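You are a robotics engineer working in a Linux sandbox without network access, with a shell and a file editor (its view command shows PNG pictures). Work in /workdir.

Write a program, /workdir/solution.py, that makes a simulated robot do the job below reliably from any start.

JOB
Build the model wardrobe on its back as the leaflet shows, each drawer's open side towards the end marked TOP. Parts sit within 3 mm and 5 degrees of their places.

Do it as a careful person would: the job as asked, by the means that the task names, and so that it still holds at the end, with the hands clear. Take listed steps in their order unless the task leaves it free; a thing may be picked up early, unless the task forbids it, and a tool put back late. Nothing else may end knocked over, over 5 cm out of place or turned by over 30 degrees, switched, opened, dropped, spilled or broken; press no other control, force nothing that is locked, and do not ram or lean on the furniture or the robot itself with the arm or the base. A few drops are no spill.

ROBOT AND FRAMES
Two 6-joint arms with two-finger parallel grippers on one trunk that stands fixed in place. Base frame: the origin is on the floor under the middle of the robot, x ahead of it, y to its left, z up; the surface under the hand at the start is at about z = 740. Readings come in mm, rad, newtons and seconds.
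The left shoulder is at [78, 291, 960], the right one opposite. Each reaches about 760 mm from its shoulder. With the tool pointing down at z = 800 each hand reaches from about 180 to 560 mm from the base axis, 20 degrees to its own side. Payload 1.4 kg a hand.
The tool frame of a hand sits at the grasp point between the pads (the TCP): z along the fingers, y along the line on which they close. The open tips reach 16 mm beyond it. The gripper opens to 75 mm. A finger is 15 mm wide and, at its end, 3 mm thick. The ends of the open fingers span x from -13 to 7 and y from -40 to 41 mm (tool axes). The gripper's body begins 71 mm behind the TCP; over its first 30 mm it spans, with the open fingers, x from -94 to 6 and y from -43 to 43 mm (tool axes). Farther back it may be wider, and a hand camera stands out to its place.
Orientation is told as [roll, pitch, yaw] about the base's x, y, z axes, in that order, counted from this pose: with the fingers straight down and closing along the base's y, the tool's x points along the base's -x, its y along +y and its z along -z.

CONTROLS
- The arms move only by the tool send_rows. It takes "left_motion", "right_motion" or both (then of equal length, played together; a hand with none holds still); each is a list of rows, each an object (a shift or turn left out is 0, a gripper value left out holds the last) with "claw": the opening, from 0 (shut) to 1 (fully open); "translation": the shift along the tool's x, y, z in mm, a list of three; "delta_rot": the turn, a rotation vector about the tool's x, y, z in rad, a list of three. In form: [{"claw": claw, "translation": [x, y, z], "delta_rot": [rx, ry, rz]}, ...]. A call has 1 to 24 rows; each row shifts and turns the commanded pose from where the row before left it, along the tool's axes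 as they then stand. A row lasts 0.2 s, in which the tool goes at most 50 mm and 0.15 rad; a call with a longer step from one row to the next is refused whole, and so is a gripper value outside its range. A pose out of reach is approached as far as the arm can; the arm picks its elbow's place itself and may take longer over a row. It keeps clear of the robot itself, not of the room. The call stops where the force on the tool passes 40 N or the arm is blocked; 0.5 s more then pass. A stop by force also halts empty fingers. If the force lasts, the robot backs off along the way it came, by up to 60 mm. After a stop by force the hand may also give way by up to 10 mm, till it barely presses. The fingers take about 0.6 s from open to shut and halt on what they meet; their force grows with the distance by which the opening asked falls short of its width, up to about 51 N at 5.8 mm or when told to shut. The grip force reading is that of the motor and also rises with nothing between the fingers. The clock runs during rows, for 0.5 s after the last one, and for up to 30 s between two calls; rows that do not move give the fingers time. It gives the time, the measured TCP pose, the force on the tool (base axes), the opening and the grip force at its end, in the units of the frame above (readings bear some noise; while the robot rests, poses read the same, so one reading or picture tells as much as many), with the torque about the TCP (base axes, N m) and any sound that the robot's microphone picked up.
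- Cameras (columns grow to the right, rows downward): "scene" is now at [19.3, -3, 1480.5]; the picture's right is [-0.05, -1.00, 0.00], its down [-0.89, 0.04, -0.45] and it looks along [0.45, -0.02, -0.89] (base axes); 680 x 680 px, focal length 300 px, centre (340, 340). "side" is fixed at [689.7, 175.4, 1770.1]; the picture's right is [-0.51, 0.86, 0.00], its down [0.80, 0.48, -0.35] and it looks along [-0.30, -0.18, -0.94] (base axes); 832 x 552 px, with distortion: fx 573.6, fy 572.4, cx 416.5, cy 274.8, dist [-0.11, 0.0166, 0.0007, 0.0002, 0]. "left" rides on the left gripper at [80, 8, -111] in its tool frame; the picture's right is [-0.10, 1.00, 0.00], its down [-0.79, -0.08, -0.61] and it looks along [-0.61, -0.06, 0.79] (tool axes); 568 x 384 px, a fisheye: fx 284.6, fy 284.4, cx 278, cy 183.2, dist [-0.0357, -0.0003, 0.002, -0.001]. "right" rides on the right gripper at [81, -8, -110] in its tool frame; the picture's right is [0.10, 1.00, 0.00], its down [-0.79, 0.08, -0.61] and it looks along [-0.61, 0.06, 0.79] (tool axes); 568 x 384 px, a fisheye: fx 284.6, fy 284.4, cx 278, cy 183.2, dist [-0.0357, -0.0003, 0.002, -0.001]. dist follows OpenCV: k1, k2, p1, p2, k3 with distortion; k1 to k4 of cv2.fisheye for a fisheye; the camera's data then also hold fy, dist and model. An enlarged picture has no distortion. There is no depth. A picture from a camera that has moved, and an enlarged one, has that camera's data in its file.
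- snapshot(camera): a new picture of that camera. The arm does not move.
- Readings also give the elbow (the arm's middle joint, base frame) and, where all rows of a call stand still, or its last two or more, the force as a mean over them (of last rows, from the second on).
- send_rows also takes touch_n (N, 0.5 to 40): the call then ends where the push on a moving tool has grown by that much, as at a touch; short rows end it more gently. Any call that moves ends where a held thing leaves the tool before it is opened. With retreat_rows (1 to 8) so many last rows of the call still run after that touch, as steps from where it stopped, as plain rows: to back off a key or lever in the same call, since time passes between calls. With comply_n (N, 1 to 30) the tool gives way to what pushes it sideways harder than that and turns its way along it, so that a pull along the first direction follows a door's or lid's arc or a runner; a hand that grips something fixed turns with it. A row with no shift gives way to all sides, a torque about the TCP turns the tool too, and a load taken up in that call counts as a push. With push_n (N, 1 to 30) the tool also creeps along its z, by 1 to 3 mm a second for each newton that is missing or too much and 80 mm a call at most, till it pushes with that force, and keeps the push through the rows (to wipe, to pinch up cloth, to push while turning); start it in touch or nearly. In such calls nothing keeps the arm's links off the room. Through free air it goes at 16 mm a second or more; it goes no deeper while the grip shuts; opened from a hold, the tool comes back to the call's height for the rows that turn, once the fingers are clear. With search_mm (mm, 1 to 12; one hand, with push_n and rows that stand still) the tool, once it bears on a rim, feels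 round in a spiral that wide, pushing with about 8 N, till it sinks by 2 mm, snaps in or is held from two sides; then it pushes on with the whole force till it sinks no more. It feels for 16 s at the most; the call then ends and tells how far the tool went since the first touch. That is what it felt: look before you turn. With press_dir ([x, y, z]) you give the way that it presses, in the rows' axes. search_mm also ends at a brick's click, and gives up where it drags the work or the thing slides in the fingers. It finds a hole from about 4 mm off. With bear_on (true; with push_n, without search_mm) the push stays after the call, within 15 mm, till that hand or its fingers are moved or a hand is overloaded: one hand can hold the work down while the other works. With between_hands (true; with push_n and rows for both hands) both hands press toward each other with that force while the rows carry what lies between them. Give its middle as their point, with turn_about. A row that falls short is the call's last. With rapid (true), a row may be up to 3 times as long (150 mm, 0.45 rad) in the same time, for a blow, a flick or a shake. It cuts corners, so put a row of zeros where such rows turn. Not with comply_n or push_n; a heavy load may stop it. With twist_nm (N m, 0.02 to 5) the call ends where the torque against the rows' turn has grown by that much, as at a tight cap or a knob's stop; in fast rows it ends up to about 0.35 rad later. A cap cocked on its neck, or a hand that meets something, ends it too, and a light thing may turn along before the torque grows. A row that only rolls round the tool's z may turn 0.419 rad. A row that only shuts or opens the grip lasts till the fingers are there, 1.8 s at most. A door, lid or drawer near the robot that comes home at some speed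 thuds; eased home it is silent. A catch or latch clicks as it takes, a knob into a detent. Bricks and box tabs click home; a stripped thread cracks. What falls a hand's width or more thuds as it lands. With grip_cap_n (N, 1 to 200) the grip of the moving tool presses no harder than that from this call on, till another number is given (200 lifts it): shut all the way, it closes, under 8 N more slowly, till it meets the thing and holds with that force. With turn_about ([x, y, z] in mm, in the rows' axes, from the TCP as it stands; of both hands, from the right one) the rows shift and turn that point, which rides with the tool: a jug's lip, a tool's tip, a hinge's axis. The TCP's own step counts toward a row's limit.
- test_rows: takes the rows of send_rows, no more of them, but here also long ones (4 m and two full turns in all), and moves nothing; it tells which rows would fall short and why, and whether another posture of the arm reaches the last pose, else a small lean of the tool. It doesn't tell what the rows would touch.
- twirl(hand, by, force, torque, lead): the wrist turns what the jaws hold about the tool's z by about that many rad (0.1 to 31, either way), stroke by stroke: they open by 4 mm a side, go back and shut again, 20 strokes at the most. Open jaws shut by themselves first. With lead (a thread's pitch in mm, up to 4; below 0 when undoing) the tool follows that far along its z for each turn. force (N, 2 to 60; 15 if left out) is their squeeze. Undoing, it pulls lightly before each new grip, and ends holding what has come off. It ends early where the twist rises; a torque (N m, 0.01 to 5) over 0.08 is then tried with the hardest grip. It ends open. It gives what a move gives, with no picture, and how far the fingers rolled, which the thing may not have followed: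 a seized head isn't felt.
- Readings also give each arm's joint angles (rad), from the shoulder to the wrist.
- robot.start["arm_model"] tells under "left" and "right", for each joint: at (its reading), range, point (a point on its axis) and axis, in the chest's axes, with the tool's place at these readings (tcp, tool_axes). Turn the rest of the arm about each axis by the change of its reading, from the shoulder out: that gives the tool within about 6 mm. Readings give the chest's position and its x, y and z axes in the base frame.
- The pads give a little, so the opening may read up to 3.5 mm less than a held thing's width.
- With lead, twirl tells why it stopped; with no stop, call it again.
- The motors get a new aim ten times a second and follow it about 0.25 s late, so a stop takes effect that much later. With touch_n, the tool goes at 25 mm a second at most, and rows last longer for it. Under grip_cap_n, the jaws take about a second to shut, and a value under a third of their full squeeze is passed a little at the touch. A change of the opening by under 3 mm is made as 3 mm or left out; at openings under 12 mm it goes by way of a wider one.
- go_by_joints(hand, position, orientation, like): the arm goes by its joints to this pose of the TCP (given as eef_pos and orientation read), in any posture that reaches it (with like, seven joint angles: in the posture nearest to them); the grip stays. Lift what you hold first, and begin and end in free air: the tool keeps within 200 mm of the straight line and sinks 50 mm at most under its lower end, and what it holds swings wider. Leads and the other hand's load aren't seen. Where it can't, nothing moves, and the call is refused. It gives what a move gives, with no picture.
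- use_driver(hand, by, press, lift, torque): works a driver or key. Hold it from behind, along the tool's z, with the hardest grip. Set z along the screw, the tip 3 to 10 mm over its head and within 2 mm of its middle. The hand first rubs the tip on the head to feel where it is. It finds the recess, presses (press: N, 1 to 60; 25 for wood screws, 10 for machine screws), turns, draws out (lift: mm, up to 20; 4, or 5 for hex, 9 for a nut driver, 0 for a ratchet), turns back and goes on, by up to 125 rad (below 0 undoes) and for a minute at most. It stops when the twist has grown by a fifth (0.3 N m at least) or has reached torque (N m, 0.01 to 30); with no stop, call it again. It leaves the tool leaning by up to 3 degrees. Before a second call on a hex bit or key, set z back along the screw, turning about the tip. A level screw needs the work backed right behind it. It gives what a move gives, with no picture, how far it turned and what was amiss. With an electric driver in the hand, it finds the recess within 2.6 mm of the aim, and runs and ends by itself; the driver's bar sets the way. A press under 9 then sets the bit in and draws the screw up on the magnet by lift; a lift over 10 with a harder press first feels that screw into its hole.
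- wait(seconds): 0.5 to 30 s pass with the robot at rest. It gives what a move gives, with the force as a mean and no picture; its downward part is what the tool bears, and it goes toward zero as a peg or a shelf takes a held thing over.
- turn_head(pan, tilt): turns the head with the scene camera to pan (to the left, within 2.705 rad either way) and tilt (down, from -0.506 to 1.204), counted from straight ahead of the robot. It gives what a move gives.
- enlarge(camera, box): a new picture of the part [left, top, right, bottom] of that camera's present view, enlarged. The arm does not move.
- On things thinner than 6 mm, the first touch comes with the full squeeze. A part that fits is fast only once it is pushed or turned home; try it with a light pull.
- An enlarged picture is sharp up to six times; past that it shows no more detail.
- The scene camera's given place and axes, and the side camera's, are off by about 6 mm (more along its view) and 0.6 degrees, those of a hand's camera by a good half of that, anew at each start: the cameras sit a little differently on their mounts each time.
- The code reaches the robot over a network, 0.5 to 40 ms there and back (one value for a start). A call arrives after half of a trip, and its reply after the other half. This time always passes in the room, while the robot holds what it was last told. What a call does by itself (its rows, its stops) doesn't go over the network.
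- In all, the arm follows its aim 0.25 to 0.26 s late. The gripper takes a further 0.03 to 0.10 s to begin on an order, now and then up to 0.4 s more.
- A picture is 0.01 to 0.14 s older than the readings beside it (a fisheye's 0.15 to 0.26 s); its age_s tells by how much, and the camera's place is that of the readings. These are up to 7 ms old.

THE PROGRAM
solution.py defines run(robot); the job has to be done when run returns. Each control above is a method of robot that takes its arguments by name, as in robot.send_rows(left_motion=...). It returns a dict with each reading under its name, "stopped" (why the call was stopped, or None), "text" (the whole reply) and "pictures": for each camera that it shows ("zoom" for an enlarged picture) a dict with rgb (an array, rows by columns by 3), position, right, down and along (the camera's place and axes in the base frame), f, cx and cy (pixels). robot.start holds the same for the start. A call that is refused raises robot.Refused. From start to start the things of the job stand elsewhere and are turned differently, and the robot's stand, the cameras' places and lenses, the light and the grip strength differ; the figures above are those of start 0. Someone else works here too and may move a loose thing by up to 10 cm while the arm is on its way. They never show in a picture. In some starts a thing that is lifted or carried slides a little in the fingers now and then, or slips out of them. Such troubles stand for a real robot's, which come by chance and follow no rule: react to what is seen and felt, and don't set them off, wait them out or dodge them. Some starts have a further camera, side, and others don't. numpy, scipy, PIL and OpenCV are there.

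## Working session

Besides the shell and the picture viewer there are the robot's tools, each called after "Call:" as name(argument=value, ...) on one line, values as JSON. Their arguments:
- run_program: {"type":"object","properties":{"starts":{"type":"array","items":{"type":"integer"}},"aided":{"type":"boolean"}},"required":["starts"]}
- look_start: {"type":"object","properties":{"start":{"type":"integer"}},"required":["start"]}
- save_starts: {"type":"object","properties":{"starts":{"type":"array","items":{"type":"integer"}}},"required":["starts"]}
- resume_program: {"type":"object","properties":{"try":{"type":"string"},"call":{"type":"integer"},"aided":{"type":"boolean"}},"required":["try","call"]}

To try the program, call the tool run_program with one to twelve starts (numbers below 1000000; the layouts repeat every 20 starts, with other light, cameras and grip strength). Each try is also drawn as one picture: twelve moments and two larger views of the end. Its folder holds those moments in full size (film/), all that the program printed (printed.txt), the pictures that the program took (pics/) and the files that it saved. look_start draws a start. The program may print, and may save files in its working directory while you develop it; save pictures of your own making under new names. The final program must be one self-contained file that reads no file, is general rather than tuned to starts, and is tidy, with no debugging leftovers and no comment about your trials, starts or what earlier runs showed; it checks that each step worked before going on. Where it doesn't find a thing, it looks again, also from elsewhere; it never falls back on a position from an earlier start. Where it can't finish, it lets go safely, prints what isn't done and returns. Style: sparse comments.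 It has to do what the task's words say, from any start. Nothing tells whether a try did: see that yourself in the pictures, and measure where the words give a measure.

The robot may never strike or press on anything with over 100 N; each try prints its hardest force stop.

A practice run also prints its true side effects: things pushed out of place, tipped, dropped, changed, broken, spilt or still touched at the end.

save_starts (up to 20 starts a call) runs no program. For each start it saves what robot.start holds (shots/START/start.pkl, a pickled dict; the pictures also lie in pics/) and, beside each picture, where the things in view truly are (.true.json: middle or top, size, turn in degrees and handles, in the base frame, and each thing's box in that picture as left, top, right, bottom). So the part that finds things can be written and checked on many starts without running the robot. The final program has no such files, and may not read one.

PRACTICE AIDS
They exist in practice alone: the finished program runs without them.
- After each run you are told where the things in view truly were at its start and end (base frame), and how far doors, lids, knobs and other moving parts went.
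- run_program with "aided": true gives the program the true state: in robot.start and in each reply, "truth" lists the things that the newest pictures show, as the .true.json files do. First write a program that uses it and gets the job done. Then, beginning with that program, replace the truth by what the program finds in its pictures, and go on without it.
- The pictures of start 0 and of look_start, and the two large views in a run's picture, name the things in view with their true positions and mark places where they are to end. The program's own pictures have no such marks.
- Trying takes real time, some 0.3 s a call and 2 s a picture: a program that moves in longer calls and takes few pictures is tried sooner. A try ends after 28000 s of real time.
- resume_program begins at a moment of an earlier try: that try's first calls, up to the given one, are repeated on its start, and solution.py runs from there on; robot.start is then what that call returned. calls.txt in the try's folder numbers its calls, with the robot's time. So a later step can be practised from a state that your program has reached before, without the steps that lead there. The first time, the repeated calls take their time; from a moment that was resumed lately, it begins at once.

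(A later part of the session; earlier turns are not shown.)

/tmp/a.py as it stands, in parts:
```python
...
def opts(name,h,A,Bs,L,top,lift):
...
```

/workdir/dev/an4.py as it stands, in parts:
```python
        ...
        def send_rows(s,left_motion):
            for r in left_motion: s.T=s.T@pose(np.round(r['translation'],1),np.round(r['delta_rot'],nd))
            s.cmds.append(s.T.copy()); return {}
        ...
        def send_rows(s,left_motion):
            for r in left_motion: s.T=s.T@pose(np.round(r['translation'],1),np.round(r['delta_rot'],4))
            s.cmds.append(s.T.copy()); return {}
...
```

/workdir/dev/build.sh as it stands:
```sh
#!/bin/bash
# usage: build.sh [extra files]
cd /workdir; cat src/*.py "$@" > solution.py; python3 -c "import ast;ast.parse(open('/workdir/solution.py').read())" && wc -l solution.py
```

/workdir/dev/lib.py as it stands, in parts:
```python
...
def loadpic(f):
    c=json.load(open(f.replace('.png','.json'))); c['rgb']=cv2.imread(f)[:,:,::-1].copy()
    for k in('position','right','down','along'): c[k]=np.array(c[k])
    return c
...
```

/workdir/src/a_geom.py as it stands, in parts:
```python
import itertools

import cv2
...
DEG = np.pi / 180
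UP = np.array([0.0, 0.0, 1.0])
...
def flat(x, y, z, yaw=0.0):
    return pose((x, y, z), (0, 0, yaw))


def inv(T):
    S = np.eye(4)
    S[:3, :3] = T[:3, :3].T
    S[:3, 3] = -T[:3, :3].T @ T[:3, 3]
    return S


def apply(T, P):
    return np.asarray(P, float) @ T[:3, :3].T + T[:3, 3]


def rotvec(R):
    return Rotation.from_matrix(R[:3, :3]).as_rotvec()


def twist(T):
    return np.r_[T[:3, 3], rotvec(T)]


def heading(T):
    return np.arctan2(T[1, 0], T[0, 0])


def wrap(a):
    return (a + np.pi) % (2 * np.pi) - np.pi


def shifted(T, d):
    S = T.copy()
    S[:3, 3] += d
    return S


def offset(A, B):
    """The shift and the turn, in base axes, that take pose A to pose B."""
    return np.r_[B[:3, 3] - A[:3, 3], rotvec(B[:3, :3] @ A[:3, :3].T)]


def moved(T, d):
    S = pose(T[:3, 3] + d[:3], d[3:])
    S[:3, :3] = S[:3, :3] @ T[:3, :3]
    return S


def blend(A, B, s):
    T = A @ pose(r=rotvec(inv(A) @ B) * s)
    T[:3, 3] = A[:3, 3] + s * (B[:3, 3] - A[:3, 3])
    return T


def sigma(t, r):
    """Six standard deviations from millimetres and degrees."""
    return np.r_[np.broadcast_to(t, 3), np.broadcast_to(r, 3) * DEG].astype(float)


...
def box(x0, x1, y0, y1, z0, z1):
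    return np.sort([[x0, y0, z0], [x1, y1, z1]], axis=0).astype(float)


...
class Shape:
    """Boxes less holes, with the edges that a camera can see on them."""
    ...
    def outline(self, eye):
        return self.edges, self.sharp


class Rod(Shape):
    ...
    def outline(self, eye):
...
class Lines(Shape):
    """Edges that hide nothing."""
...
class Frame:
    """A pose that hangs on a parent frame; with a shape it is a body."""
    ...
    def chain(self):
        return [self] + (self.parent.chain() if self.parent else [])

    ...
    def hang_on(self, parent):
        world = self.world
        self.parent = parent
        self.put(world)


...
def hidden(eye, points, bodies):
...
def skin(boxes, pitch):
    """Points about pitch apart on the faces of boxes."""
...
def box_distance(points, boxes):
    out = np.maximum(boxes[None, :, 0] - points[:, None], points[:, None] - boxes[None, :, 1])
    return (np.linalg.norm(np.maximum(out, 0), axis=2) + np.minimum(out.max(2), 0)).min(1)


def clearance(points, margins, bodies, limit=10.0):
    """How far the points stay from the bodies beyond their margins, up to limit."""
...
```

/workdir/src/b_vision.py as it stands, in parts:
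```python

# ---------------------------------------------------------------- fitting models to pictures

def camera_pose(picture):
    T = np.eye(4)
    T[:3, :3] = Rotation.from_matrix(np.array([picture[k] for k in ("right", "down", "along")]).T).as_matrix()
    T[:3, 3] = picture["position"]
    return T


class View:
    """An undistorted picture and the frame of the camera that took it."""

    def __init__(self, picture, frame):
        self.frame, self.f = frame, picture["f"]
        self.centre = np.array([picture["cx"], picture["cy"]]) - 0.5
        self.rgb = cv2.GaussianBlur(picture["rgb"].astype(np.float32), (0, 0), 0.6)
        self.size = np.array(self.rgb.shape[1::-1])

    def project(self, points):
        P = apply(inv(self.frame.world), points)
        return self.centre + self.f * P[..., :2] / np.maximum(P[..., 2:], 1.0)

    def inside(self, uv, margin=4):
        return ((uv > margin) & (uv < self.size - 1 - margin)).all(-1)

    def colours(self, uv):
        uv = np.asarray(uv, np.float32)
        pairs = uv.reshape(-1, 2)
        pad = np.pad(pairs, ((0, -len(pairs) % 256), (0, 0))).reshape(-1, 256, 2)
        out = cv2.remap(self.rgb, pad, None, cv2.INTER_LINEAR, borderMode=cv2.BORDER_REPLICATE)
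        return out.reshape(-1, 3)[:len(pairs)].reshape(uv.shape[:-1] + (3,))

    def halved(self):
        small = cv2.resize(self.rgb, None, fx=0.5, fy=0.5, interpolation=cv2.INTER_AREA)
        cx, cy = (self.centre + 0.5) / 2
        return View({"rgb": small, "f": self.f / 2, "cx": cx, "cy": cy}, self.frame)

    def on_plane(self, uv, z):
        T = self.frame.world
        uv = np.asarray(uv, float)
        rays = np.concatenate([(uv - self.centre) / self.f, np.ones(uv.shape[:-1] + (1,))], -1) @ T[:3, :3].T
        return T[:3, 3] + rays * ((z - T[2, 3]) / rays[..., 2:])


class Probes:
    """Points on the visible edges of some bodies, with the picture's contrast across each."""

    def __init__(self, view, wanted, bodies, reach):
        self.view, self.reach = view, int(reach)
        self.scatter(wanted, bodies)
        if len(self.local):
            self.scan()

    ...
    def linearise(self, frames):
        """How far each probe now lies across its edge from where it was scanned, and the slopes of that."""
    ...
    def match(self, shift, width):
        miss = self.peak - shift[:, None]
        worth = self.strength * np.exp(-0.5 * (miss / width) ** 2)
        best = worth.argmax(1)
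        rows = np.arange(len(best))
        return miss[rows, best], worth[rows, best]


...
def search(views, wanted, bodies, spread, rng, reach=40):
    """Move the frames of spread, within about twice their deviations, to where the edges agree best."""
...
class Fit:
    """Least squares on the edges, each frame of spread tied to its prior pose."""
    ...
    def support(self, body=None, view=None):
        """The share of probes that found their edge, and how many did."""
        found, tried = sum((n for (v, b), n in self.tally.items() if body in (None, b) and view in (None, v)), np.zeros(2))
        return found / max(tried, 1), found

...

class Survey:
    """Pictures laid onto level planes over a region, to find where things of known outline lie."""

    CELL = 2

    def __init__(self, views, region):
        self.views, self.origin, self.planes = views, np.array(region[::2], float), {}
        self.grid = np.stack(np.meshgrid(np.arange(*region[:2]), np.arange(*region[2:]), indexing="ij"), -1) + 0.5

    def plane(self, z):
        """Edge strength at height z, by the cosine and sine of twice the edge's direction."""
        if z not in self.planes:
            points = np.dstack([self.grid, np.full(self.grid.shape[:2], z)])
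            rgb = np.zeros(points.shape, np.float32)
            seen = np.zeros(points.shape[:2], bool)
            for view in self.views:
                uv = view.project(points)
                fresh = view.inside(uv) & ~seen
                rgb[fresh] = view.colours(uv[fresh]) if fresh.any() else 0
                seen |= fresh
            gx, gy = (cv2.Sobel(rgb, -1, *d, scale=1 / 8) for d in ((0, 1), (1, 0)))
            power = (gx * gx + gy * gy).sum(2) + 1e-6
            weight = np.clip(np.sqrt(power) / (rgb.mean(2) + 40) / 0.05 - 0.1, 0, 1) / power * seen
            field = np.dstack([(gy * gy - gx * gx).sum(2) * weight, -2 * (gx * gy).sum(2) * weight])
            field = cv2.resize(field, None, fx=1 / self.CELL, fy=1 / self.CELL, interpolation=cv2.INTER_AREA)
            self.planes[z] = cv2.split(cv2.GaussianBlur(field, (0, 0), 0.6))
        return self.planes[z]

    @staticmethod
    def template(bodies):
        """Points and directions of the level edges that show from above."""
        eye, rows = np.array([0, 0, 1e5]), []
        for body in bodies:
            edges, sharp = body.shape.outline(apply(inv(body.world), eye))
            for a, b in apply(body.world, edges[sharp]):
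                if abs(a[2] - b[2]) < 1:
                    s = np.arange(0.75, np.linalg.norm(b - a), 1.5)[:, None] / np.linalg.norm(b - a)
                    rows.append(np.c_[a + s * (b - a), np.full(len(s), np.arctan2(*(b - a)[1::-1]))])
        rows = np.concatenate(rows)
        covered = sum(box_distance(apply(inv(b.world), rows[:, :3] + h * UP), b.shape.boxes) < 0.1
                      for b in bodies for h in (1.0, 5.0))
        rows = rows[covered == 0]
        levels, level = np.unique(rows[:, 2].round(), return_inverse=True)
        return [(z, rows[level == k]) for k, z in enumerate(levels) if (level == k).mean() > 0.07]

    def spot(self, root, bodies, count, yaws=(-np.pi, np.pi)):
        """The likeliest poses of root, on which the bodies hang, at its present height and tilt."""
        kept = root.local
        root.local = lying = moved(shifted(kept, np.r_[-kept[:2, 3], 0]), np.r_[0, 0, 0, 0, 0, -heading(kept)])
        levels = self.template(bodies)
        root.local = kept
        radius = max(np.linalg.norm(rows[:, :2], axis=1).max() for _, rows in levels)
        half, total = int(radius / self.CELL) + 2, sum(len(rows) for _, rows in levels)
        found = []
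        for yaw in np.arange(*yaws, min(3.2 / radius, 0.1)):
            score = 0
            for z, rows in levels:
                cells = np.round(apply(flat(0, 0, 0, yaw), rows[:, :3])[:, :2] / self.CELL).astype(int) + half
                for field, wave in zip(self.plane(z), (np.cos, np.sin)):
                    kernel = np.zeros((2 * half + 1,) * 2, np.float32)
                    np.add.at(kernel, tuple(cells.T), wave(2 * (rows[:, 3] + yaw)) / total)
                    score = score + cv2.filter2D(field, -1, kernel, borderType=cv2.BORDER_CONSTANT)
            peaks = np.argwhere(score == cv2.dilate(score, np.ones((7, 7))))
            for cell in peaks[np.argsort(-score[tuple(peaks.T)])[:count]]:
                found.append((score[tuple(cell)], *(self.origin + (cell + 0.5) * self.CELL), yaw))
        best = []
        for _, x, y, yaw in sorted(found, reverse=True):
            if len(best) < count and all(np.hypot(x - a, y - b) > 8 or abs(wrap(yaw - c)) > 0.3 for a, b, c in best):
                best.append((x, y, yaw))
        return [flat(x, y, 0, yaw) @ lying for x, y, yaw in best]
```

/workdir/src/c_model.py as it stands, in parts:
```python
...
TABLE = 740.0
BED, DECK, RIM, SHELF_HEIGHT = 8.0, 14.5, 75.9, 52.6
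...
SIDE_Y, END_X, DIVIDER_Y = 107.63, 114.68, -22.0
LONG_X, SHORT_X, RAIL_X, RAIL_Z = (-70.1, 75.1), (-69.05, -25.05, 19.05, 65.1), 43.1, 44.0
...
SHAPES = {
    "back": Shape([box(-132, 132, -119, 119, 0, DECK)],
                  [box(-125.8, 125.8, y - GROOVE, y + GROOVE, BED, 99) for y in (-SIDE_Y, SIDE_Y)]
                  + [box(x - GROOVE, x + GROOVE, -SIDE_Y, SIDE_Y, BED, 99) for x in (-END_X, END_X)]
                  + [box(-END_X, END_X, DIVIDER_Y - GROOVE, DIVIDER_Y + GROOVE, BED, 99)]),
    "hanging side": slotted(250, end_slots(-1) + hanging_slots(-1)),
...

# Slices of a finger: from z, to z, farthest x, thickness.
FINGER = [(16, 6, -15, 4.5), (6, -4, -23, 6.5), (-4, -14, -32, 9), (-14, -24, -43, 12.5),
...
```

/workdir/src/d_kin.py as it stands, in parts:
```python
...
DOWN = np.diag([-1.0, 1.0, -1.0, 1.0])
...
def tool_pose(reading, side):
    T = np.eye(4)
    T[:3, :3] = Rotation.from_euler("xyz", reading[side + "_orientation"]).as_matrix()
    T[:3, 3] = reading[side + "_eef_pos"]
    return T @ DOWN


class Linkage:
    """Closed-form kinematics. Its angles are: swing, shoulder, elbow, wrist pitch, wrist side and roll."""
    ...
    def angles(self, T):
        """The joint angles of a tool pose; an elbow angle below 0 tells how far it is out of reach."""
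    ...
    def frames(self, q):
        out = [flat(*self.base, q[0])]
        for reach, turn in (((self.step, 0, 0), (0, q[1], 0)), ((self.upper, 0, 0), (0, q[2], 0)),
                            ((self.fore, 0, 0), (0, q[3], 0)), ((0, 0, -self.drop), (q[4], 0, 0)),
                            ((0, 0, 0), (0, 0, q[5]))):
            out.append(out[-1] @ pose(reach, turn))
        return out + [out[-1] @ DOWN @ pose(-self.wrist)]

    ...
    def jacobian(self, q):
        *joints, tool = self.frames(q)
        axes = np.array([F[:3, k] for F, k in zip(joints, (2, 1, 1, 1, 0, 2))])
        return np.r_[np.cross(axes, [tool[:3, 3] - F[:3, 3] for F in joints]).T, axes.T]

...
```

View /tmp/m.png

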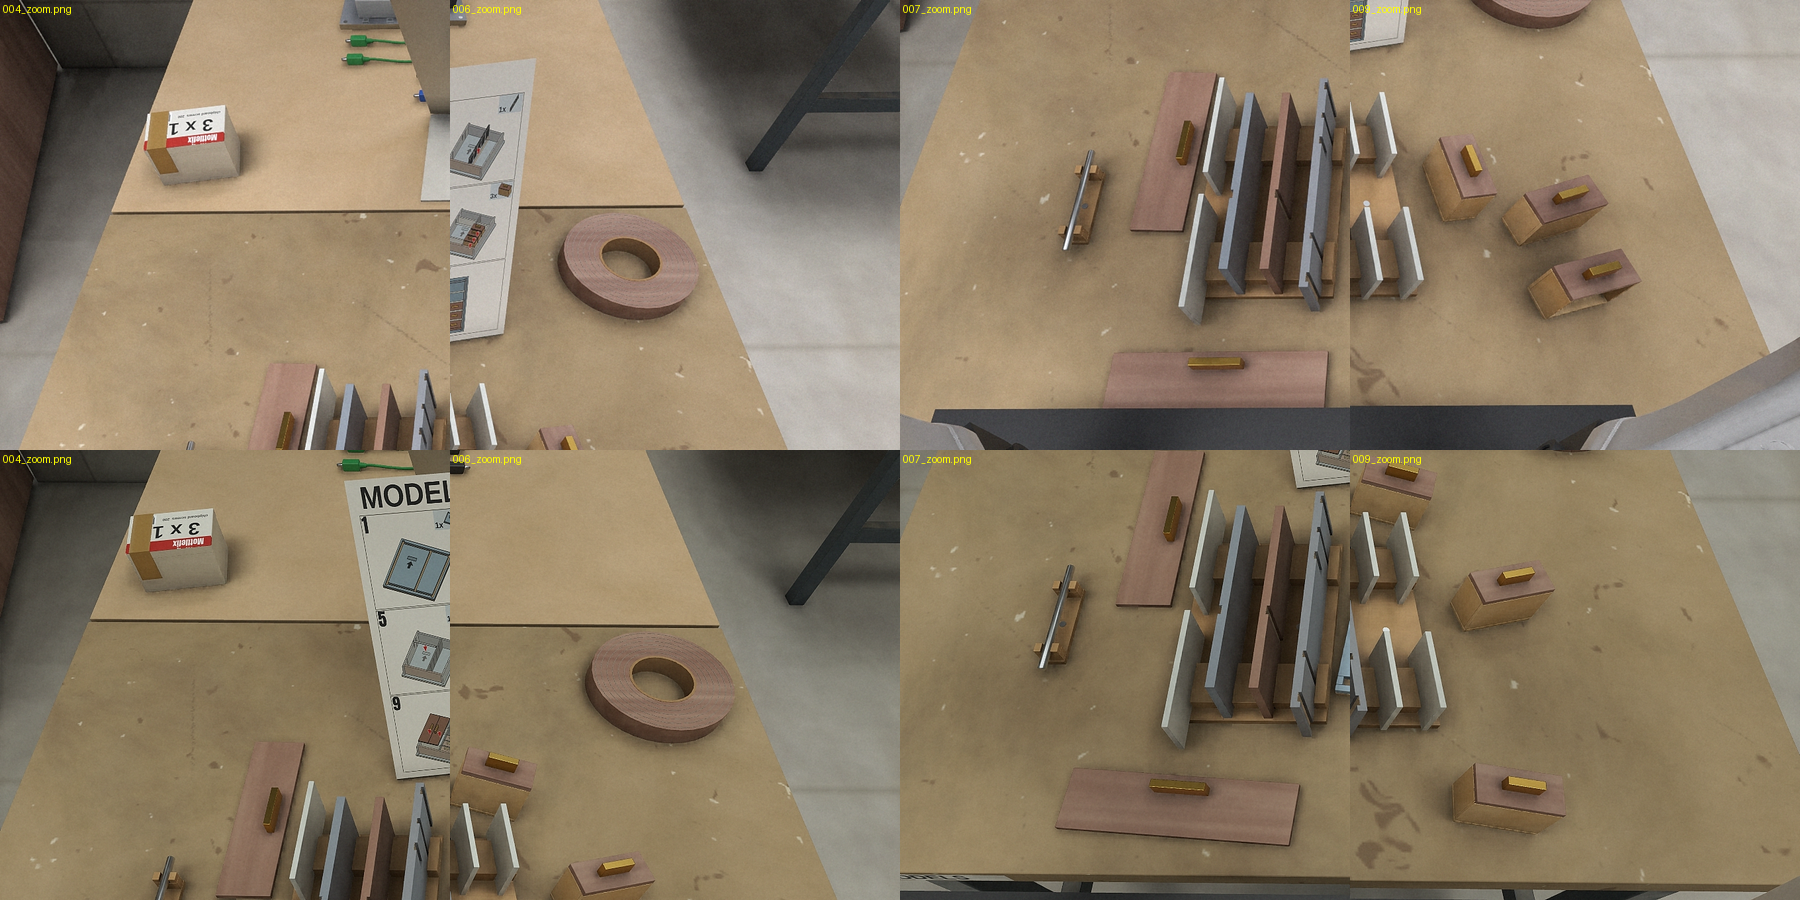

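```bash
cd /workdir && python3 - <<'EOF'
b=open('src/b_vision.py').read()
b=b[:b.index('class Survey:')]
b=b.replace('''class View:
    """An undistorted picture and the frame of the camera that took it."""

    def __init__(self, picture, frame):
        self.frame, self.f = frame, picture["f"]
        self.centre = np.array([picture["cx"], picture["cy"]]) - 0.5
        self.rgb = cv2.GaussianBlur(picture["rgb"].astype(np.float32), (0, 0), 0.6)
''','''VIVID = np.float32(np.eye(3) + 0.9 * np.outer([1, -1, 0], [1, -1, 0]))


class View:
    """An undistorted picture, with reds set off from greens, and the frame of the camera that took it."""

    def __init__(self, picture, frame):
        self.picture, self.frame, self.f = picture, frame, picture["f"]
        self.centre = np.array([picture["cx"], picture["cy"]]) - 0.5
        self.rgb = cv2.GaussianBlur(cv2.transform(picture["rgb"].astype(np.float32), VIVID), (0, 0), 0.6)
''')
b=b.replace("small = cv2.resize(self.rgb,",'small = cv2.resize(self.picture["rgb"],')
b=b[:b.index('    def on_plane')]+'''    def covered(self, bodies):
        mask = np.zeros(self.rgb.shape[:2], np.uint8)
        for body in bodies:
            for b in body.shape.boxes:
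                corners = apply(body.world, list(itertools.product(*(b + [[-2.5], [2.5]]).T)))
                cv2.fillConvexPoly(mask, cv2.convexHull(np.clip(self.project(corners), -1e4, 1e4).astype(np.int32)), 1)
        return mask > 0


'''+b[b.index('class Probes'):]
b+='''class Survey:
    """Pictures laid onto level planes over a region, to find things of known outline beside the known ones."""

    def __init__(self, views, region, known, cell):
        self.views, self.origin, self.cell = views, np.array(region[::2], float), cell
        self.masks = [view.covered(known) for view in views]
        steps = [np.arange(lo + cell / 4, hi, cell / 2) for lo, hi in (region[:2], region[2:])]
        self.grid = np.stack(np.meshgrid(*[s[:len(s) // 2 * 2] for s in steps], indexing="ij"), -1)
        self.cells = np.array(self.grid.shape[:2]) // 2

    def plane(self, z):
        """Edge strength at height z, by the cosine and sine of twice the edge's direction."""
        points = np.dstack([self.grid, np.full(self.grid.shape[:2], z)])
        rgb = np.zeros(points.shape, np.float32)
        seen, free = np.zeros((2,) + points.shape[:2], bool)
        for view, mask in zip(self.views, self.masks):
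            uv = view.project(points)
            fresh = view.inside(uv) & ~seen
            if fresh.any():
                rgb[fresh] = view.colours(uv[fresh])
                free[fresh] = ~mask[tuple(uv[fresh].astype(int).T[::-1])]
                seen |= fresh
        gx, gy = (cv2.Sobel(rgb, -1, *d, scale=1 / 8) for d in ((0, 1), (1, 0)))
        power = (gx * gx + gy * gy).sum(2) + 1e-6
        weight = np.clip(np.sqrt(power) / (rgb.mean(2) + 40) / 0.04 - 0.2, 0, 1) / power * free
        field = np.dstack([(gy * gy - gx * gx).sum(2) * weight, -2 * (gx * gy).sum(2) * weight])
        return cv2.GaussianBlur(cv2.resize(field, self.cells[::-1], interpolation=cv2.INTER_AREA), (0, 0), 0.6)

    @staticmethod
    def template(bodies):
        """Points and directions of the level edges that show from above, height by height."""
        rows = []
        for body in bodies:
            edges, sharp = body.shape.outline(apply(inv(body.world), 1e5 * UP))
            for a, b in apply(body.world, edges[sharp]):
                if abs(a[2] - b[2]) < 1:
                    s = np.arange(0.75, np.linalg.norm(b - a), 1.5)[:, None] / np.linalg.norm(b - a)
                    rows.append(np.c_[a + s * (b - a), np.full(len(s), np.arctan2(*(b - a)[1::-1]))])
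        rows = np.concatenate(rows)
        for body, rise in itertools.product(bodies, (1.0, 5.0, 20.0)):
            rows = rows[box_distance(apply(inv(body.world), rows[:, :3] + rise * UP), body.shape.boxes) > 0.1]
        levels, level = np.unique(rows[:, 2].round(), return_inverse=True)
        return [(z, rows[level == k]) for k, z in enumerate(levels) if (level == k).mean() > 0.1]

    def spot(self, root, bodies, count, yaws):
        """The likeliest poses of root, on which the bodies hang, at its present height and tilt."""
        kept = root.local
        root.local = lying = moved(kept, -np.r_[kept[:2, 3], 0, 0, 0, heading(kept)])
        levels = self.template(bodies)
        root.local = kept
        radius = max(np.linalg.norm(rows[:, :2], axis=1).max() for _, rows in levels)
        size = [cv2.getOptimalDFTSize(int(n + radius / self.cell)) for n in self.cells]
        spectra = [cv2.dft(np.pad(self.plane(z), [(0, s - n) for s, n in zip(size, self.cells)] + [(0, 0)]))
                   for z, _ in levels]
        found = []
        for yaw in np.arange(*yaws, min(1.7 * self.cell / radius, 0.1)):
            total = 0
            for spectrum, (_, rows) in zip(spectra, levels):
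                cells = np.round(apply(flat(0, 0, 0, yaw), rows[:, :3])[:, :2] / self.cell).astype(int) % size
                kernel = np.zeros_like(spectrum)
                np.add.at(kernel, tuple(cells.T), np.c_[np.cos(2 * (rows[:, 3] + yaw)), np.sin(2 * (rows[:, 3] + yaw))])
                total = total + cv2.mulSpectrums(spectrum, cv2.dft(kernel), 0, conjB=True)
            score = cv2.idft(total)[:self.cells[0], :self.cells[1], 0].copy()
            peaks = np.argwhere((score == cv2.dilate(score, np.ones((7, 7)))) & (score > 0.3 * score.max()))
            for cell in peaks[np.argsort(-score[tuple(peaks.T)])[:count]]:
                found.append((score[tuple(cell)], *(self.origin + (cell + 0.5) * self.cell), yaw))
        best = []
        for _, x, y, yaw in sorted(found, reverse=True):
            if len(best) < count and all(np.hypot(x - a, y - b) > 8 or abs(wrap(yaw - c)) > 0.3 for a, b, c in best):
                best.append((x, y, yaw))
        return [flat(x, y, 0, yaw) @ lying for x, y, yaw in best]
'''
open('src/b_vision.py','w').write(b)
EOF
cat > dev/det1.py <<'EOF'
exec(open('/workdir/dev/lib.py').read())
rng=np.random.default_rng(0)
def mk(n,T,parent=None): return Frame(T,parent,SHAPES[n],n)
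for s in map(int,sys.argv[1:]):
    pics=[loadpic(f) for f in sorted(glob.glob(f'runs/010_start{s}/pics/*zoom.png'))]
    cam=Frame(camera_pose(pics[0])); views=[View(p,cam) for p in pics]; T0=cam.local.copy()
    O=flat(0,0,740); known=[Frame(np.eye(4),None,Shape([box(-100,151,-470,470,700,895)],drawn=False))]
    lr=mk('left rack',O); L=[mk(n,flat(x,y,8),lr) for n,x,y in(('hanging side',0,-60),('floor',0,-20),('roof',0,20),('long shelf',-76,60),('long shelf',76,60))]
    rr=mk('right rack',O); R=[mk(n,flat(x,y,8),rr) for n,x,y in[('divider',0,60),('drawer side',0,20)]+[('short shelf',x,y) for x in(-73,73) for y in(-20,-60)]]
    st=mk('stand',O); rail=mk('rail',flat(0,0,18),st); back=mk('back',O); pi=np.pi
    for root,bs,n,cell,yaws in((lr,L,2,4,(-.4,.4)),(rr,R,2,4,(-.4,.4)),(back,[],3,3,(-pi,pi)),(st,[rail],4,2,(-.5,.5)),(mk('door',O),[],6,3,(-pi,pi)),(mk('drawer',O),[],7,2,(0,pi))):
        t=time.time(); S=Survey(views,(170,790,-620,520),known,cell); c=S.spot(root,bs if 'rack' in root.name else [root]+bs,n,yaws); t1=time.time()-t; out=[]
        for T in c:
            root.local=T; sp={root:sigma((3,3,4 if len(known)<14 else .3),(.3,.3,1.5))}
            search(views,[root]+bs,[root]+bs+known,sp,rng,14); f=Fit(views,[root]+bs,[root]+bs+known,sp)
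            out.append((f.support(),root.local))
        print(s,root.name,'%.1f %.1f'%(t1,time.time()-t-t1),*['(%.0f %.0f %.0f %.0f: %.2f %d)'%(*T[:3,3],heading(T)/DEG,*u) for u,T in out])
        root.local=max(out,key=lambda o:o[0][0])[1]; known+=[root]+bs
        if root is back:
            roots=[lr,rr,back]; f=Fit(views,known,known,{cam:sigma(6,.6)}|{r:sigma((20,20,.01),(.002,.002,5)) for r in roots},{r:flat(*r.local[:2,3],740,heading(r.local)) for r in roots})
            print('cam',offset(T0,cam.local)*[1,1,1,57,57,57],f.support(),[r.local[:3,3] for r in roots])
EOF
export OMP_NUM_THREADS=1 OPENBLAS_NUM_THREADS=1; (python3 dev/det1.py 2 9 5 > /tmp/a.txt & python3 dev/det1.py 14 16 11 > /tmp/b.txt; wait; cat /tmp/a.txt /tmp/b.txt)
```

```text
2 left rack 0.4 0.5 (422 207 734 0: 0.95 1210) (417 198 742 1: 0.41 495)
2 right rack 0.3 0.4 (423 -243 738 0: 0.95 1271) (408 -238 743 -2: 0.44 565)
2 back 0.7 0.4 (410 -29 737 2: 0.98 562) (409 -29 738 -178: 0.85 529) (405 -30 740 -4: 0.29 181)
cam [ 0.52 -0.99  5.66  0.41  0.21 -0.07] (np.float64(0.9560439560439561), np.float64(3045.0)) [array([419.69, 210.89, 740.  ]), array([ 420.61, -239.49,  740.  ]), array([408.03, -25.11, 740.  ])]
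2 stand 1.6 0.8 (421 421 740 0: 0.75 86) (421 421 740 0: 0.76 87) (421 421 740 0: 0.81 87) (447 421 740 -0: 0.39 55)
2 door 0.8 0.7 (502 332 740 -0: 0.74 78) (222 245 740 90: 0.66 55) (501 333 740 179: 0.73 56) (223 243 740 -90: 0.61 51) (224 186 740 90: 0.49 42) (455 334 740 179: 0.49 36)
2 drawer 1.6 0.9 (314 -476 740 105: 0.92 66) (441 -377 740 7: 0.86 128) (399 -470 740 107: 0.91 60) (442 -378 739 -172: 0.95 125) (217 235 740 90: 0.38 37) (218 218 740 90: 0.41 33) (675 -283 740 99: 0.24 62)
9 left rack 0.2 0.4 (453 204 744 -1: 0.95 1277) (437 195 747 -1: 0.49 666)
9 right rack 0.2 0.4 (449 -246 745 -1: 0.94 1304) (431 -231 737 -0: 0.40 554)
9 back 0.7 0.6 (478 -24 743 -97: 0.99 735) (479 -24 743 83: 0.80 656) (480 -32 740 -102: 0.31 223)
cam [-1.27 -0.01 -7.85  0.01 -0.46 -0.01] (np.float64(0.9559965487489215), np.float64(3324.0)) [array([457.49, 204.15, 740.  ]), array([ 453.34, -246.4 ,  740.  ]), array([482.36, -24.37, 740.  ])]
9 stand 1.4 0.5 (462 415 740 -0: 0.85 151) (461 415 740 -0: 0.85 151) (461 414 740 -0: 0.82 151) (617 298 740 -1: 0.40 70)
9 door 0.9 0.8 (597 331 740 0: 0.58 70) (596 333 740 179: 0.69 70) (263 261 740 86: 0.86 72) (263 260 740 -94: 0.63 54) (635 40 740 98: 0.67 84) (658 -133 740 97: 0.59 63)
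9 drawer 1.7 1.2 (482 -404 740 102: 0.94 177) (262 -358 740 80: 0.80 89) (618 -313 740 71: 0.86 294) (616 317 741 179: 0.37 43) (731 -155 740 91: 0.34 36) (685 -3 740 158: 0.52 47) (262 -353 740 81: 0.60 72)
5 left rack 0.2 0.3 (465 196 732 -0: 0.93 1293) (438 181 748 6: 0.35 439)
5 right rack 0.2 0.4 (462 -254 734 -0: 0.94 1277) (463 -252 731 -2: 0.40 562)
5 back 0.8 0.7 (394 -37 737 0: 0.83 540) (394 -38 738 -179: 0.71 499) (388 -29 740 90: 0.45 321)
cam [ 0.28 -0.62  8.61  0.26  0.16 -0.04] (np.float64(0.9506501182033097), np.float64(3217.0)) [array([463.23, 198.84, 740.  ]), array([ 459.95, -251.66,  740.  ]), array([394.89, -34.68, 740.  ])]
5 stand 1.9 0.8 (467 409 740 -0: 0.73 137) (476 409 740 -1: 0.54 103) (457 409 740 -1: 0.57 106) (433 318 740 -1: 0.35 45)
5 door 0.8 0.9 (269 267 740 90: 0.80 67) (458 350 740 -1: 0.77 79) (456 350 740 179: 0.72 63) (269 266 740 -90: 0.59 52) (410 351 740 179: 0.45 34) (401 351 740 -1: 0.46 43)
5 drawer 1.9 1.3 (523 -542 740 89: 0.93 239) (642 -458 740 135: 1.00 90) (337 -542 739 104: 0.91 61) (763 -3 740 175: 0.35 24) (337 -542 740 104: 0.91 61) (434 312 740 1: 0.40 52) (449 333 740 179: 0.26 40)
14 left rack 0.4 0.6 (457 215 740 0: 0.94 1174) (442 206 738 1: 0.34 439)
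14 right rack 0.3 0.7 (458 -236 737 0: 0.95 1322) (446 -227 736 -6: 0.29 383)
14 back 0.7 0.4 (427 -12 739 -2: 1.00 636) (427 -12 739 178: 0.86 550) (426 -12 739 -2: 0.99 635)
cam [-1.26  1.02 -1.68 -0.4  -0.44  0.07] (np.float64(0.9559228650137741), np.float64(3123.0)) [array([461.49, 211.13, 740.  ]), array([ 462.45, -239.34,  740.  ]), array([431.24, -15.77, 740.  ])]
14 stand 1.8 0.8 (463 421 740 0: 0.82 134) (463 422 739 0: 0.83 136) (453 421 740 0: 0.51 74) (455 323 740 7: 0.37 37)
14 door 1.0 1.0 (257 264 740 90: 0.69 55) (447 352 740 8: 0.79 66) (258 264 740 -90: 0.64 51) (446 353 740 -173: 0.73 56) (391 346 740 -173: 0.35 23) (449 353 740 -173: 0.58 42)
14 drawer 2.0 1.4 (662 -409 740 53: 0.87 175) (283 -283 739 164: 0.97 168) (667 0 740 1: 0.52 109) (472 -499 739 159: 0.86 127) (246 243 740 91: 0.23 21) (667 -0 740 -178: 0.48 71) (245 258 740 89: 0.30 30)
16 left rack 0.3 0.4 (407 207 736 0: 0.94 1142) (397 197 742 6: 0.33 383)
16 right rack 0.3 0.6 (408 -243 738 0: 0.92 1297) (391 -190 736 1: 0.29 366)
16 back 1.1 0.8 (421 -27 738 1: 0.98 726) (421 -28 738 -179: 0.85 670) (416 -29 740 -4: 0.27 202)
cam [-0.25 -0.53  2.28  0.21 -0.08 -0.04] (np.float64(0.9430360870861915), np.float64(3162.0)) [array([408.39, 209.02, 740.  ]), array([ 409.27, -241.41,  740.  ]), array([422.04, -25.49, 740.  ])]
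16 stand 2.0 0.9 (410 419 740 0: 0.72 96) (400 419 740 0: 0.64 88) (420 419 740 0: 0.52 74) (440 420 740 1: 0.34 62)
16 door 1.2 1.4 (408 344 740 7: 0.64 63) (406 344 740 -174: 0.68 68) (334 339 740 -175: 0.29 23) (345 338 740 6: 0.41 36) (444 349 740 -174: 0.35 31) (199 257 740 89: 0.91 81)
16 drawer 1.7 1.4 (573 -457 740 117: 0.92 132) (372 -495 740 78: 0.87 120) (393 -349 740 166: 0.94 97) (601 -23 740 178: 0.40 39) (602 -20 740 -3: 0.56 83) (603 -39 740 174: 0.68 99) (389 309 740 3: 0.28 26)
11 left rack 0.2 0.3 (412 205 737 0: 0.93 1068) (412 205 737 0: 0.93 1102)
11 right rack 0.2 0.3 (412 -245 737 0: 0.96 1092) (413 -244 734 -1: 0.54 600)
11 back 0.7 0.4 (366 -30 738 -1: 0.99 448) (366 -30 738 179: 0.85 417) (370 -22 741 -91: 0.54 255)
cam [-0.23  0.06  2.96 -0.02 -0.06  0.  ] (np.float64(0.9538406058420483), np.float64(2645.0)) [array([412.05, 204.58, 740.  ]), array([ 412.39, -245.71,  740.  ]), array([367.37, -30.11, 740.  ])]
11 stand 1.4 0.5 (414 415 740 0: 0.74 62) (404 415 740 -0: 0.51 46) (408 317 740 -8: 0.31 26) (398 316 740 -9: 0.40 34)
11 door 0.8 0.7 (451 343 740 -9: 0.79 65) (450 344 740 171: 0.83 53) (217 232 740 85: 0.72 59) (217 231 740 -95: 0.59 47) (399 353 740 171: 0.46 36) (593 42 740 94: 0.47 57)
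11 drawer 1.6 0.9 (475 -514 740 90: 0.86 159) (313 -460 740 37: 0.85 97) (572 -388 740 146: 0.92 196) (291 -430 740 37: 0.40 43) (740 39 740 180: 0.43 46) (673 -218 740 88: 0.37 69) (672 -199 740 92: 0.40 91)
```

```bash
cd /workdir && python3 - <<'EOF'
c=open('src/c_model.py').read()
c=c[:c.index('# Slices of a finger')]
c+='''RACKED = {
    "left rack": [("hanging side", 0, -60, 8), ("floor", 0, -20, 8), ("roof", 0, 20, 8),
                  ("long shelf", -76, 60, 8), ("long shelf", 76, 60, 8)],
    "right rack": [("divider", 0, 60, 8), ("drawer side", 0, 20, 8)]
                  + [("short shelf", x, y, 8) for x in (-73, 73) for y in (-20, -60)],
    "stand": [("rail", 0, 0, 18)],
}
HANDLED = ("drawer", "door")
REVERSIBLE = ("rail", "long shelf", "short shelf")

# The leaflet's steps. Places are in the back panel's frame, whose x points to the end marked TOP.
HANGING_Y, DRAWER_Y = (SIDE_Y + DIVIDER_Y) / 2, (DIVIDER_Y - SIDE_Y) / 2
ACROSS = 90 * DEG
STEPS = ([("hanging side", flat(0, SIDE_Y, BED)), ("drawer side", flat(0, -SIDE_Y, BED)),
          ("roof", flat(END_X, 0, BED, ACROSS)), ("floor", flat(-END_X, 0, BED, ACROSS)),
          ("divider", flat(0, DIVIDER_Y, BED)), ("rail", flat(RAIL_X, HANGING_Y, RAIL_Z, ACROSS))]
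         + [("long shelf", flat(x, HANGING_Y, DECK, ACROSS)) for x in LONG_X[::-1]]
         + [("short shelf", flat(x, DRAWER_Y, DECK, ACROSS)) for x in SHORT_X[::-1]]
         + [("drawer", flat(x, DRAWER_Y, DECK, -ACROSS)) for x in (-3.0, -47.05, -91.1)]
         + [("door", flat(0, HANGING_Y + s * 30.2, DECK + SHELF_HEIGHT, (1 - s) * ACROSS)) for s in (1, -1)])


# ---------------------------------------------------------------- the robot's own shape

OPEN = 75.0
PLINTH = Shape([box(-100, 151, -470, 470, 700, 895)], drawn=False)
# Slices of a finger: from z, to z, farthest x, thickness.
FINGER = [(16, 6, -13, 5), (6, -4, -21, 7.5), (-4, -14, -30, 11), (-14, -24, -41, 15),
          (-24, -36, -56, 19), (-36, -48, -80, 23), (-48, -64, -95, 25)]
WRIST = [box(-95, 7, -50, 50, -85, -58), box(-76, -12, -32, 32, -205, -85)]
CAMERA = [box(-12, 72, -15, 15, -125, -103), box(66, 106, -28, 28, -134, -96)]
FINGERTIPS = Lines([np.array(edge) * [1, s, 1] for s in (-1, 1) for edge in (
    [(7, 40, 16), (5.1, 46, -8.5)], [(5.1, 46, -8.5), (5, 53, -25)],
    [(7, 37.5, 16), (-4.5, 37.5, 15.9)], [(-4.5, 37.5, 15.9), (-33.2, 37.5, -20)])])


def fingers(gap):
    return [box(x, 7, s * gap / 2, s * (gap / 2 + t), z0, z1) for z0, z1, x, t in FINGER for s in (-1, 1)]


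@functools.cache
def hand_shape(gap):
    return Shape([b + [[-1.5], [1.5]] for b in fingers(gap) + WRIST], drawn=False)


@functools.cache
def hand_skin(gap):
    """Points on the hand, and the room that each of them needs."""
    fine, coarse = skin(fingers(gap)[:8], 6), skin(fingers(gap)[8:] + WRIST + CAMERA, 16)
    return np.r_[fine, coarse], np.r_[np.full(len(fine), 1.0), np.full(len(coarse), 8.0)]
'''
open('src/c_model.py','w').write(c)
a=open('src/a_geom.py').read().replace("import itertools\n","import functools\nimport itertools\n",1); open('src/a_geom.py','w').write(a)
EOF
cat > src/e_arm.py <<'EOF'


class Trouble(Exception):
    """A step did not go as meant."""


class Drift:
    """Gaussian process for how the true tool pose departs from the motors' reading."""

    NOISE = np.diag(sigma(0.8, 0.17) ** 2)

    def __init__(self, linkage):
        self.linkage, self.marks, self.errors = linkage, [], []

    def describe(self, T):
        q = self.linkage.angles(T)
        J = self.linkage.jacobian(q)
        weight = T[:3, :3] @ [-35, 0, -110]
        levers = J[2] + np.cross(J[3:].T, weight)[:, 2]
        sag = -J * levers * [0, 1 / 400, 1 / 300, 1 / 100, 1 / 100, 1 / 100] * DEG
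        world = np.eye(6)
        world[:3, 3:] = np.cross(np.eye(3), T[:3, 3] - [0, 0, 1480]).T
        tool = np.kron(np.eye(2), T[:3, :3])
        return q, J * 0.4 * DEG, np.c_[J * 1.3 * DEG, 1.5 * sag, world * sigma(6, 0.5), tool * sigma(1.5, 0.4)]

    @staticmethod
    def kernel(marks, others):
        q, J, F = map(np.array, zip(*marks))
        p, K, G = map(np.array, zip(*others))
        near = np.exp(-0.5 * (((q[:, None] - p) / [0.6, 0.6, 0.6, 0.6, 0.6, 1.2]) ** 2).sum(2))
        return np.vstack(F) @ np.vstack(G).T + np.vstack(J) @ np.vstack(K).T * np.kron(near, np.ones((6, 6)))

    def learn(self, read, true):
        mark = self.describe(read)
        keep = [k for k, old in enumerate(self.marks) if np.abs(old[0] - mark[0]).max() > 0.12][-60:]
        self.marks = [self.marks[k] for k in keep] + [mark]
        self.errors = [self.errors[k] for k in keep] + [offset(read, true)]
        self.inverse = np.linalg.inv(self.kernel(self.marks, self.marks) + np.kron(np.eye(len(self.marks)), self.NOISE))

    def predict(self, read):
        """The expected error and its standard deviations."""
        mark = [self.describe(read)]
        mean, cov = np.zeros(6), self.kernel(mark, mark) + self.NOISE
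        if self.marks:
            link = self.kernel(mark, self.marks)
            gain = link @ self.inverse
            mean, cov = gain @ np.concatenate(self.errors), cov - gain @ link.T
        return mean, np.sqrt(np.diag(cov))


class Arm:
    """One arm, moved by the poses that its tool is truly to take."""

    FRICTION = np.array([2.5, 9, 5, 5, 4.5, 4]) * 1e-3

    def __init__(self, robot, side):
        self.robot, self.side = robot, side
        self.linkage = linkage = Linkage(robot.start, side)
        self.drift = Drift(linkage)
        self.command = tool_pose(robot.start, side)
        self.hand = Frame(self.command)
        self.eye = Frame(inv(self.command) @ camera_pose(robot.start["pictures"][side]), self.hand)
        self.links = [Frame(np.eye(4), shape=Shape([b], drawn=False)) for b in (
            box(-50, linkage.upper + 50, -50, 50, -50, 50), box(-50, linkage.fore + 45, -50, 50, -60, 60),
            box(-45, 45, -45, 45, -linkage.drop - 35, 45))]
        self.sighting = self.command, np.zeros(6)
        self.held, self.calibrated = None, False
        self.note(robot.start)

    def note(self, reply):
        self.read, self.gap = tool_pose(reply, self.side), reply[self.side + "_finger_gap"]
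        self.force = np.array(reply[self.side + "_ft_force"])
        self.hand.local, self.hand.shape = self.truth(self.read), hand_shape(round(self.gap))
        for link, T in zip(self.links, self.linkage.frames(self.linkage.angles(self.read))[1:]):
            link.local = T

    def truth(self, read):
        where, rest = self.sighting
        away = np.linalg.norm(offset(where, read) / sigma(80, 30))
        return moved(read, self.drift.predict(read)[0] + rest * np.exp(-away ** 2))

    def motor(self, true):
        read = true
        for _ in range(3):
            read = moved(read, offset(self.truth(read), true))
        return read

    def sighted(self, learn):
        """Take the hand's present pose as seen by its camera."""
        if learn:
            self.drift.learn(self.read, self.hand.local)
        self.sighting = self.read, offset(self.read, self.hand.local) - self.drift.predict(self.read)[0]

    def send(self, poses, gap=None, rest=2):
        rows = []
        for T in poses:
            count = int(np.linalg.norm(offset(self.command, T).reshape(2, 3) / [[45], [0.13]], axis=1).max()) + 1
            for left in range(count, 0, -1):
                step = twist(inv(self.command) @ blend(self.command, T, 1 / left))
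                shift, turn = step[:3].round(1), step[3:].round(3)
                self.command = self.command @ pose(shift, turn)
                rows.append({"translation": shift.tolist(), "delta_rot": turn.tolist()})
        rows += [{"translation": [0, 0, 0]} for _ in range(rest)]
        if gap is not None:
            rows[0]["claw"] = gap / OPEN
        for k in range(0, len(rows), 24):
            reply = self.robot.send_rows(**{self.side + "_motion": rows[k:k + 24]})
            self.note(reply)
            if reply["stopped"]:
                self.command = self.read
                raise Trouble(f"the {self.side} arm stopped: {reply['stopped']}")

    def grip(self, gap):
        self.send([], gap, rest=5)

    def leading(self, target, persist=False):
        """Joint angles to add to a command so that friction leaves the joints at the target."""
        now, goal = self.linkage.angles(self.read), self.linkage.angles(target)
        way = np.clip((goal - now) / 1.2e-3, -1, 1)
        ahead = (self.linkage.angles(self.command) - now) * np.sign(way) * persist
        return way * np.clip(ahead, self.FRICTION, 2 * self.FRICTION)

    def led(self, T, lead):
        return moved(T, self.linkage.jacobian(self.linkage.angles(T)) @ lead)

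    def line(self, true, pace=12.0, persist=False):
        """Go straight to a pose, at about pace millimetres a row."""
        start, target = self.read, self.motor(true)
        lead = self.leading(target, persist)
        count = int(np.linalg.norm(offset(start, target) * [1, 1, 1, 150, 150, 150]) / pace) + 1
        self.send([self.led(blend(start, target, s), lead) for s in ease(count)])

    def follow(self, path, gap=None):
        first, last = offset(path[0], self.read), offset(path[-1], self.motor(path[-1]))
        poses = [moved(T, first + s * (last - first)) for T, s in zip(path, np.linspace(0, 1, len(path)))]
        self.send(poses[1:], gap, rest=3)

    def relax(self):
        self.send([self.read])

    def view(self):
        reply = self.robot.enlarge(camera=self.side, box=[140, 0, 420, 270])
        return View(reply["pictures"]["zoom"], self.eye)


def ease(count):
    s = np.arange(1, count + 1) / count
    return (s + s * s * (3 - 2 * s)) / 2
EOF
cat > src/f_bench.py <<'EOF'


# ---------------------------------------------------------------- the bench as the cameras see it

REGION = (170, 790, -620, 520)
FIXED = sigma((0.2, 0.2, 0.05), (0.01, 0.01, 0.05))
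LYING = sigma((1.5, 1.5, 0.1), (0.02, 0.02, 0.6))
RACKED_PLAY = sigma((2, 0.4, 0.2), (1, 0.1, 0.2))
SEATED_PLAY = sigma((0.6, 0.4, 0.2), (0.8, 0.1, 0.25))
GRIPPED = sigma((0.4, 0.12, 0.4), (0.12, 0.3, 0.12))
JUST_GRIPPED = sigma((2.5, 1, 2.5), (0.6, 1.5, 0.6))


class Part(Frame):
    """A body with the pose that it is expected near, and how far it may stray from that."""

    def __init__(self, name, local, parent=None):
        super().__init__(local, parent, SHAPES[name], name)
        self.length, self.width, self.height = self.shape.hull[1] - self.shape.hull[0]
        self.seat, self.play, self.place = None, LYING, None
        self.facing_known = name != "drawer"

    def expected(self):
        if self.play is GRIPPED or self.play is JUST_GRIPPED:
            return self.local
        if self.seat is not None:
            return self.seat
        return flat(*self.local[:2, 3], self.level, heading(self.local))

    def lay(self, parent, level):
        self.hang_on(parent)
        self.seat, self.play, self.level = None, LYING, level
        return self

    def corners(self):
        return apply(self.world, list(itertools.product(*self.shape.hull.T)))


class Bench:
    def __init__(self, robot):
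        self.robot, self.rng = robot, np.random.default_rng(0)
        self.arms = [Arm(robot, side) for side in ("left", "right")]
        self.head = Frame(np.eye(4))
        self.eye = Frame(np.eye(4), self.head)
        self.plinth = Frame(np.eye(4), shape=PLINTH)
        self.parts, self.back = [], None

    def bodies(self):
        return self.parts + [self.plinth] + [b for arm in self.arms for b in [arm.hand] + arm.links]

    def obstacles(self, *but):
        return [b for b in self.parts + [self.plinth] if b not in but]

    def face_table(self):
        self.robot.turn_head(pan=0.0, tilt=1.08)
        picture = self.robot.snapshot(camera="scene")["pictures"]["scene"]
        self.head.local = camera_pose(picture)
        self.whole = View(picture, self.eye)

    def overhead(self, points):
        """An enlarged picture from the head that shows the points."""
        uv = self.whole.project(points)
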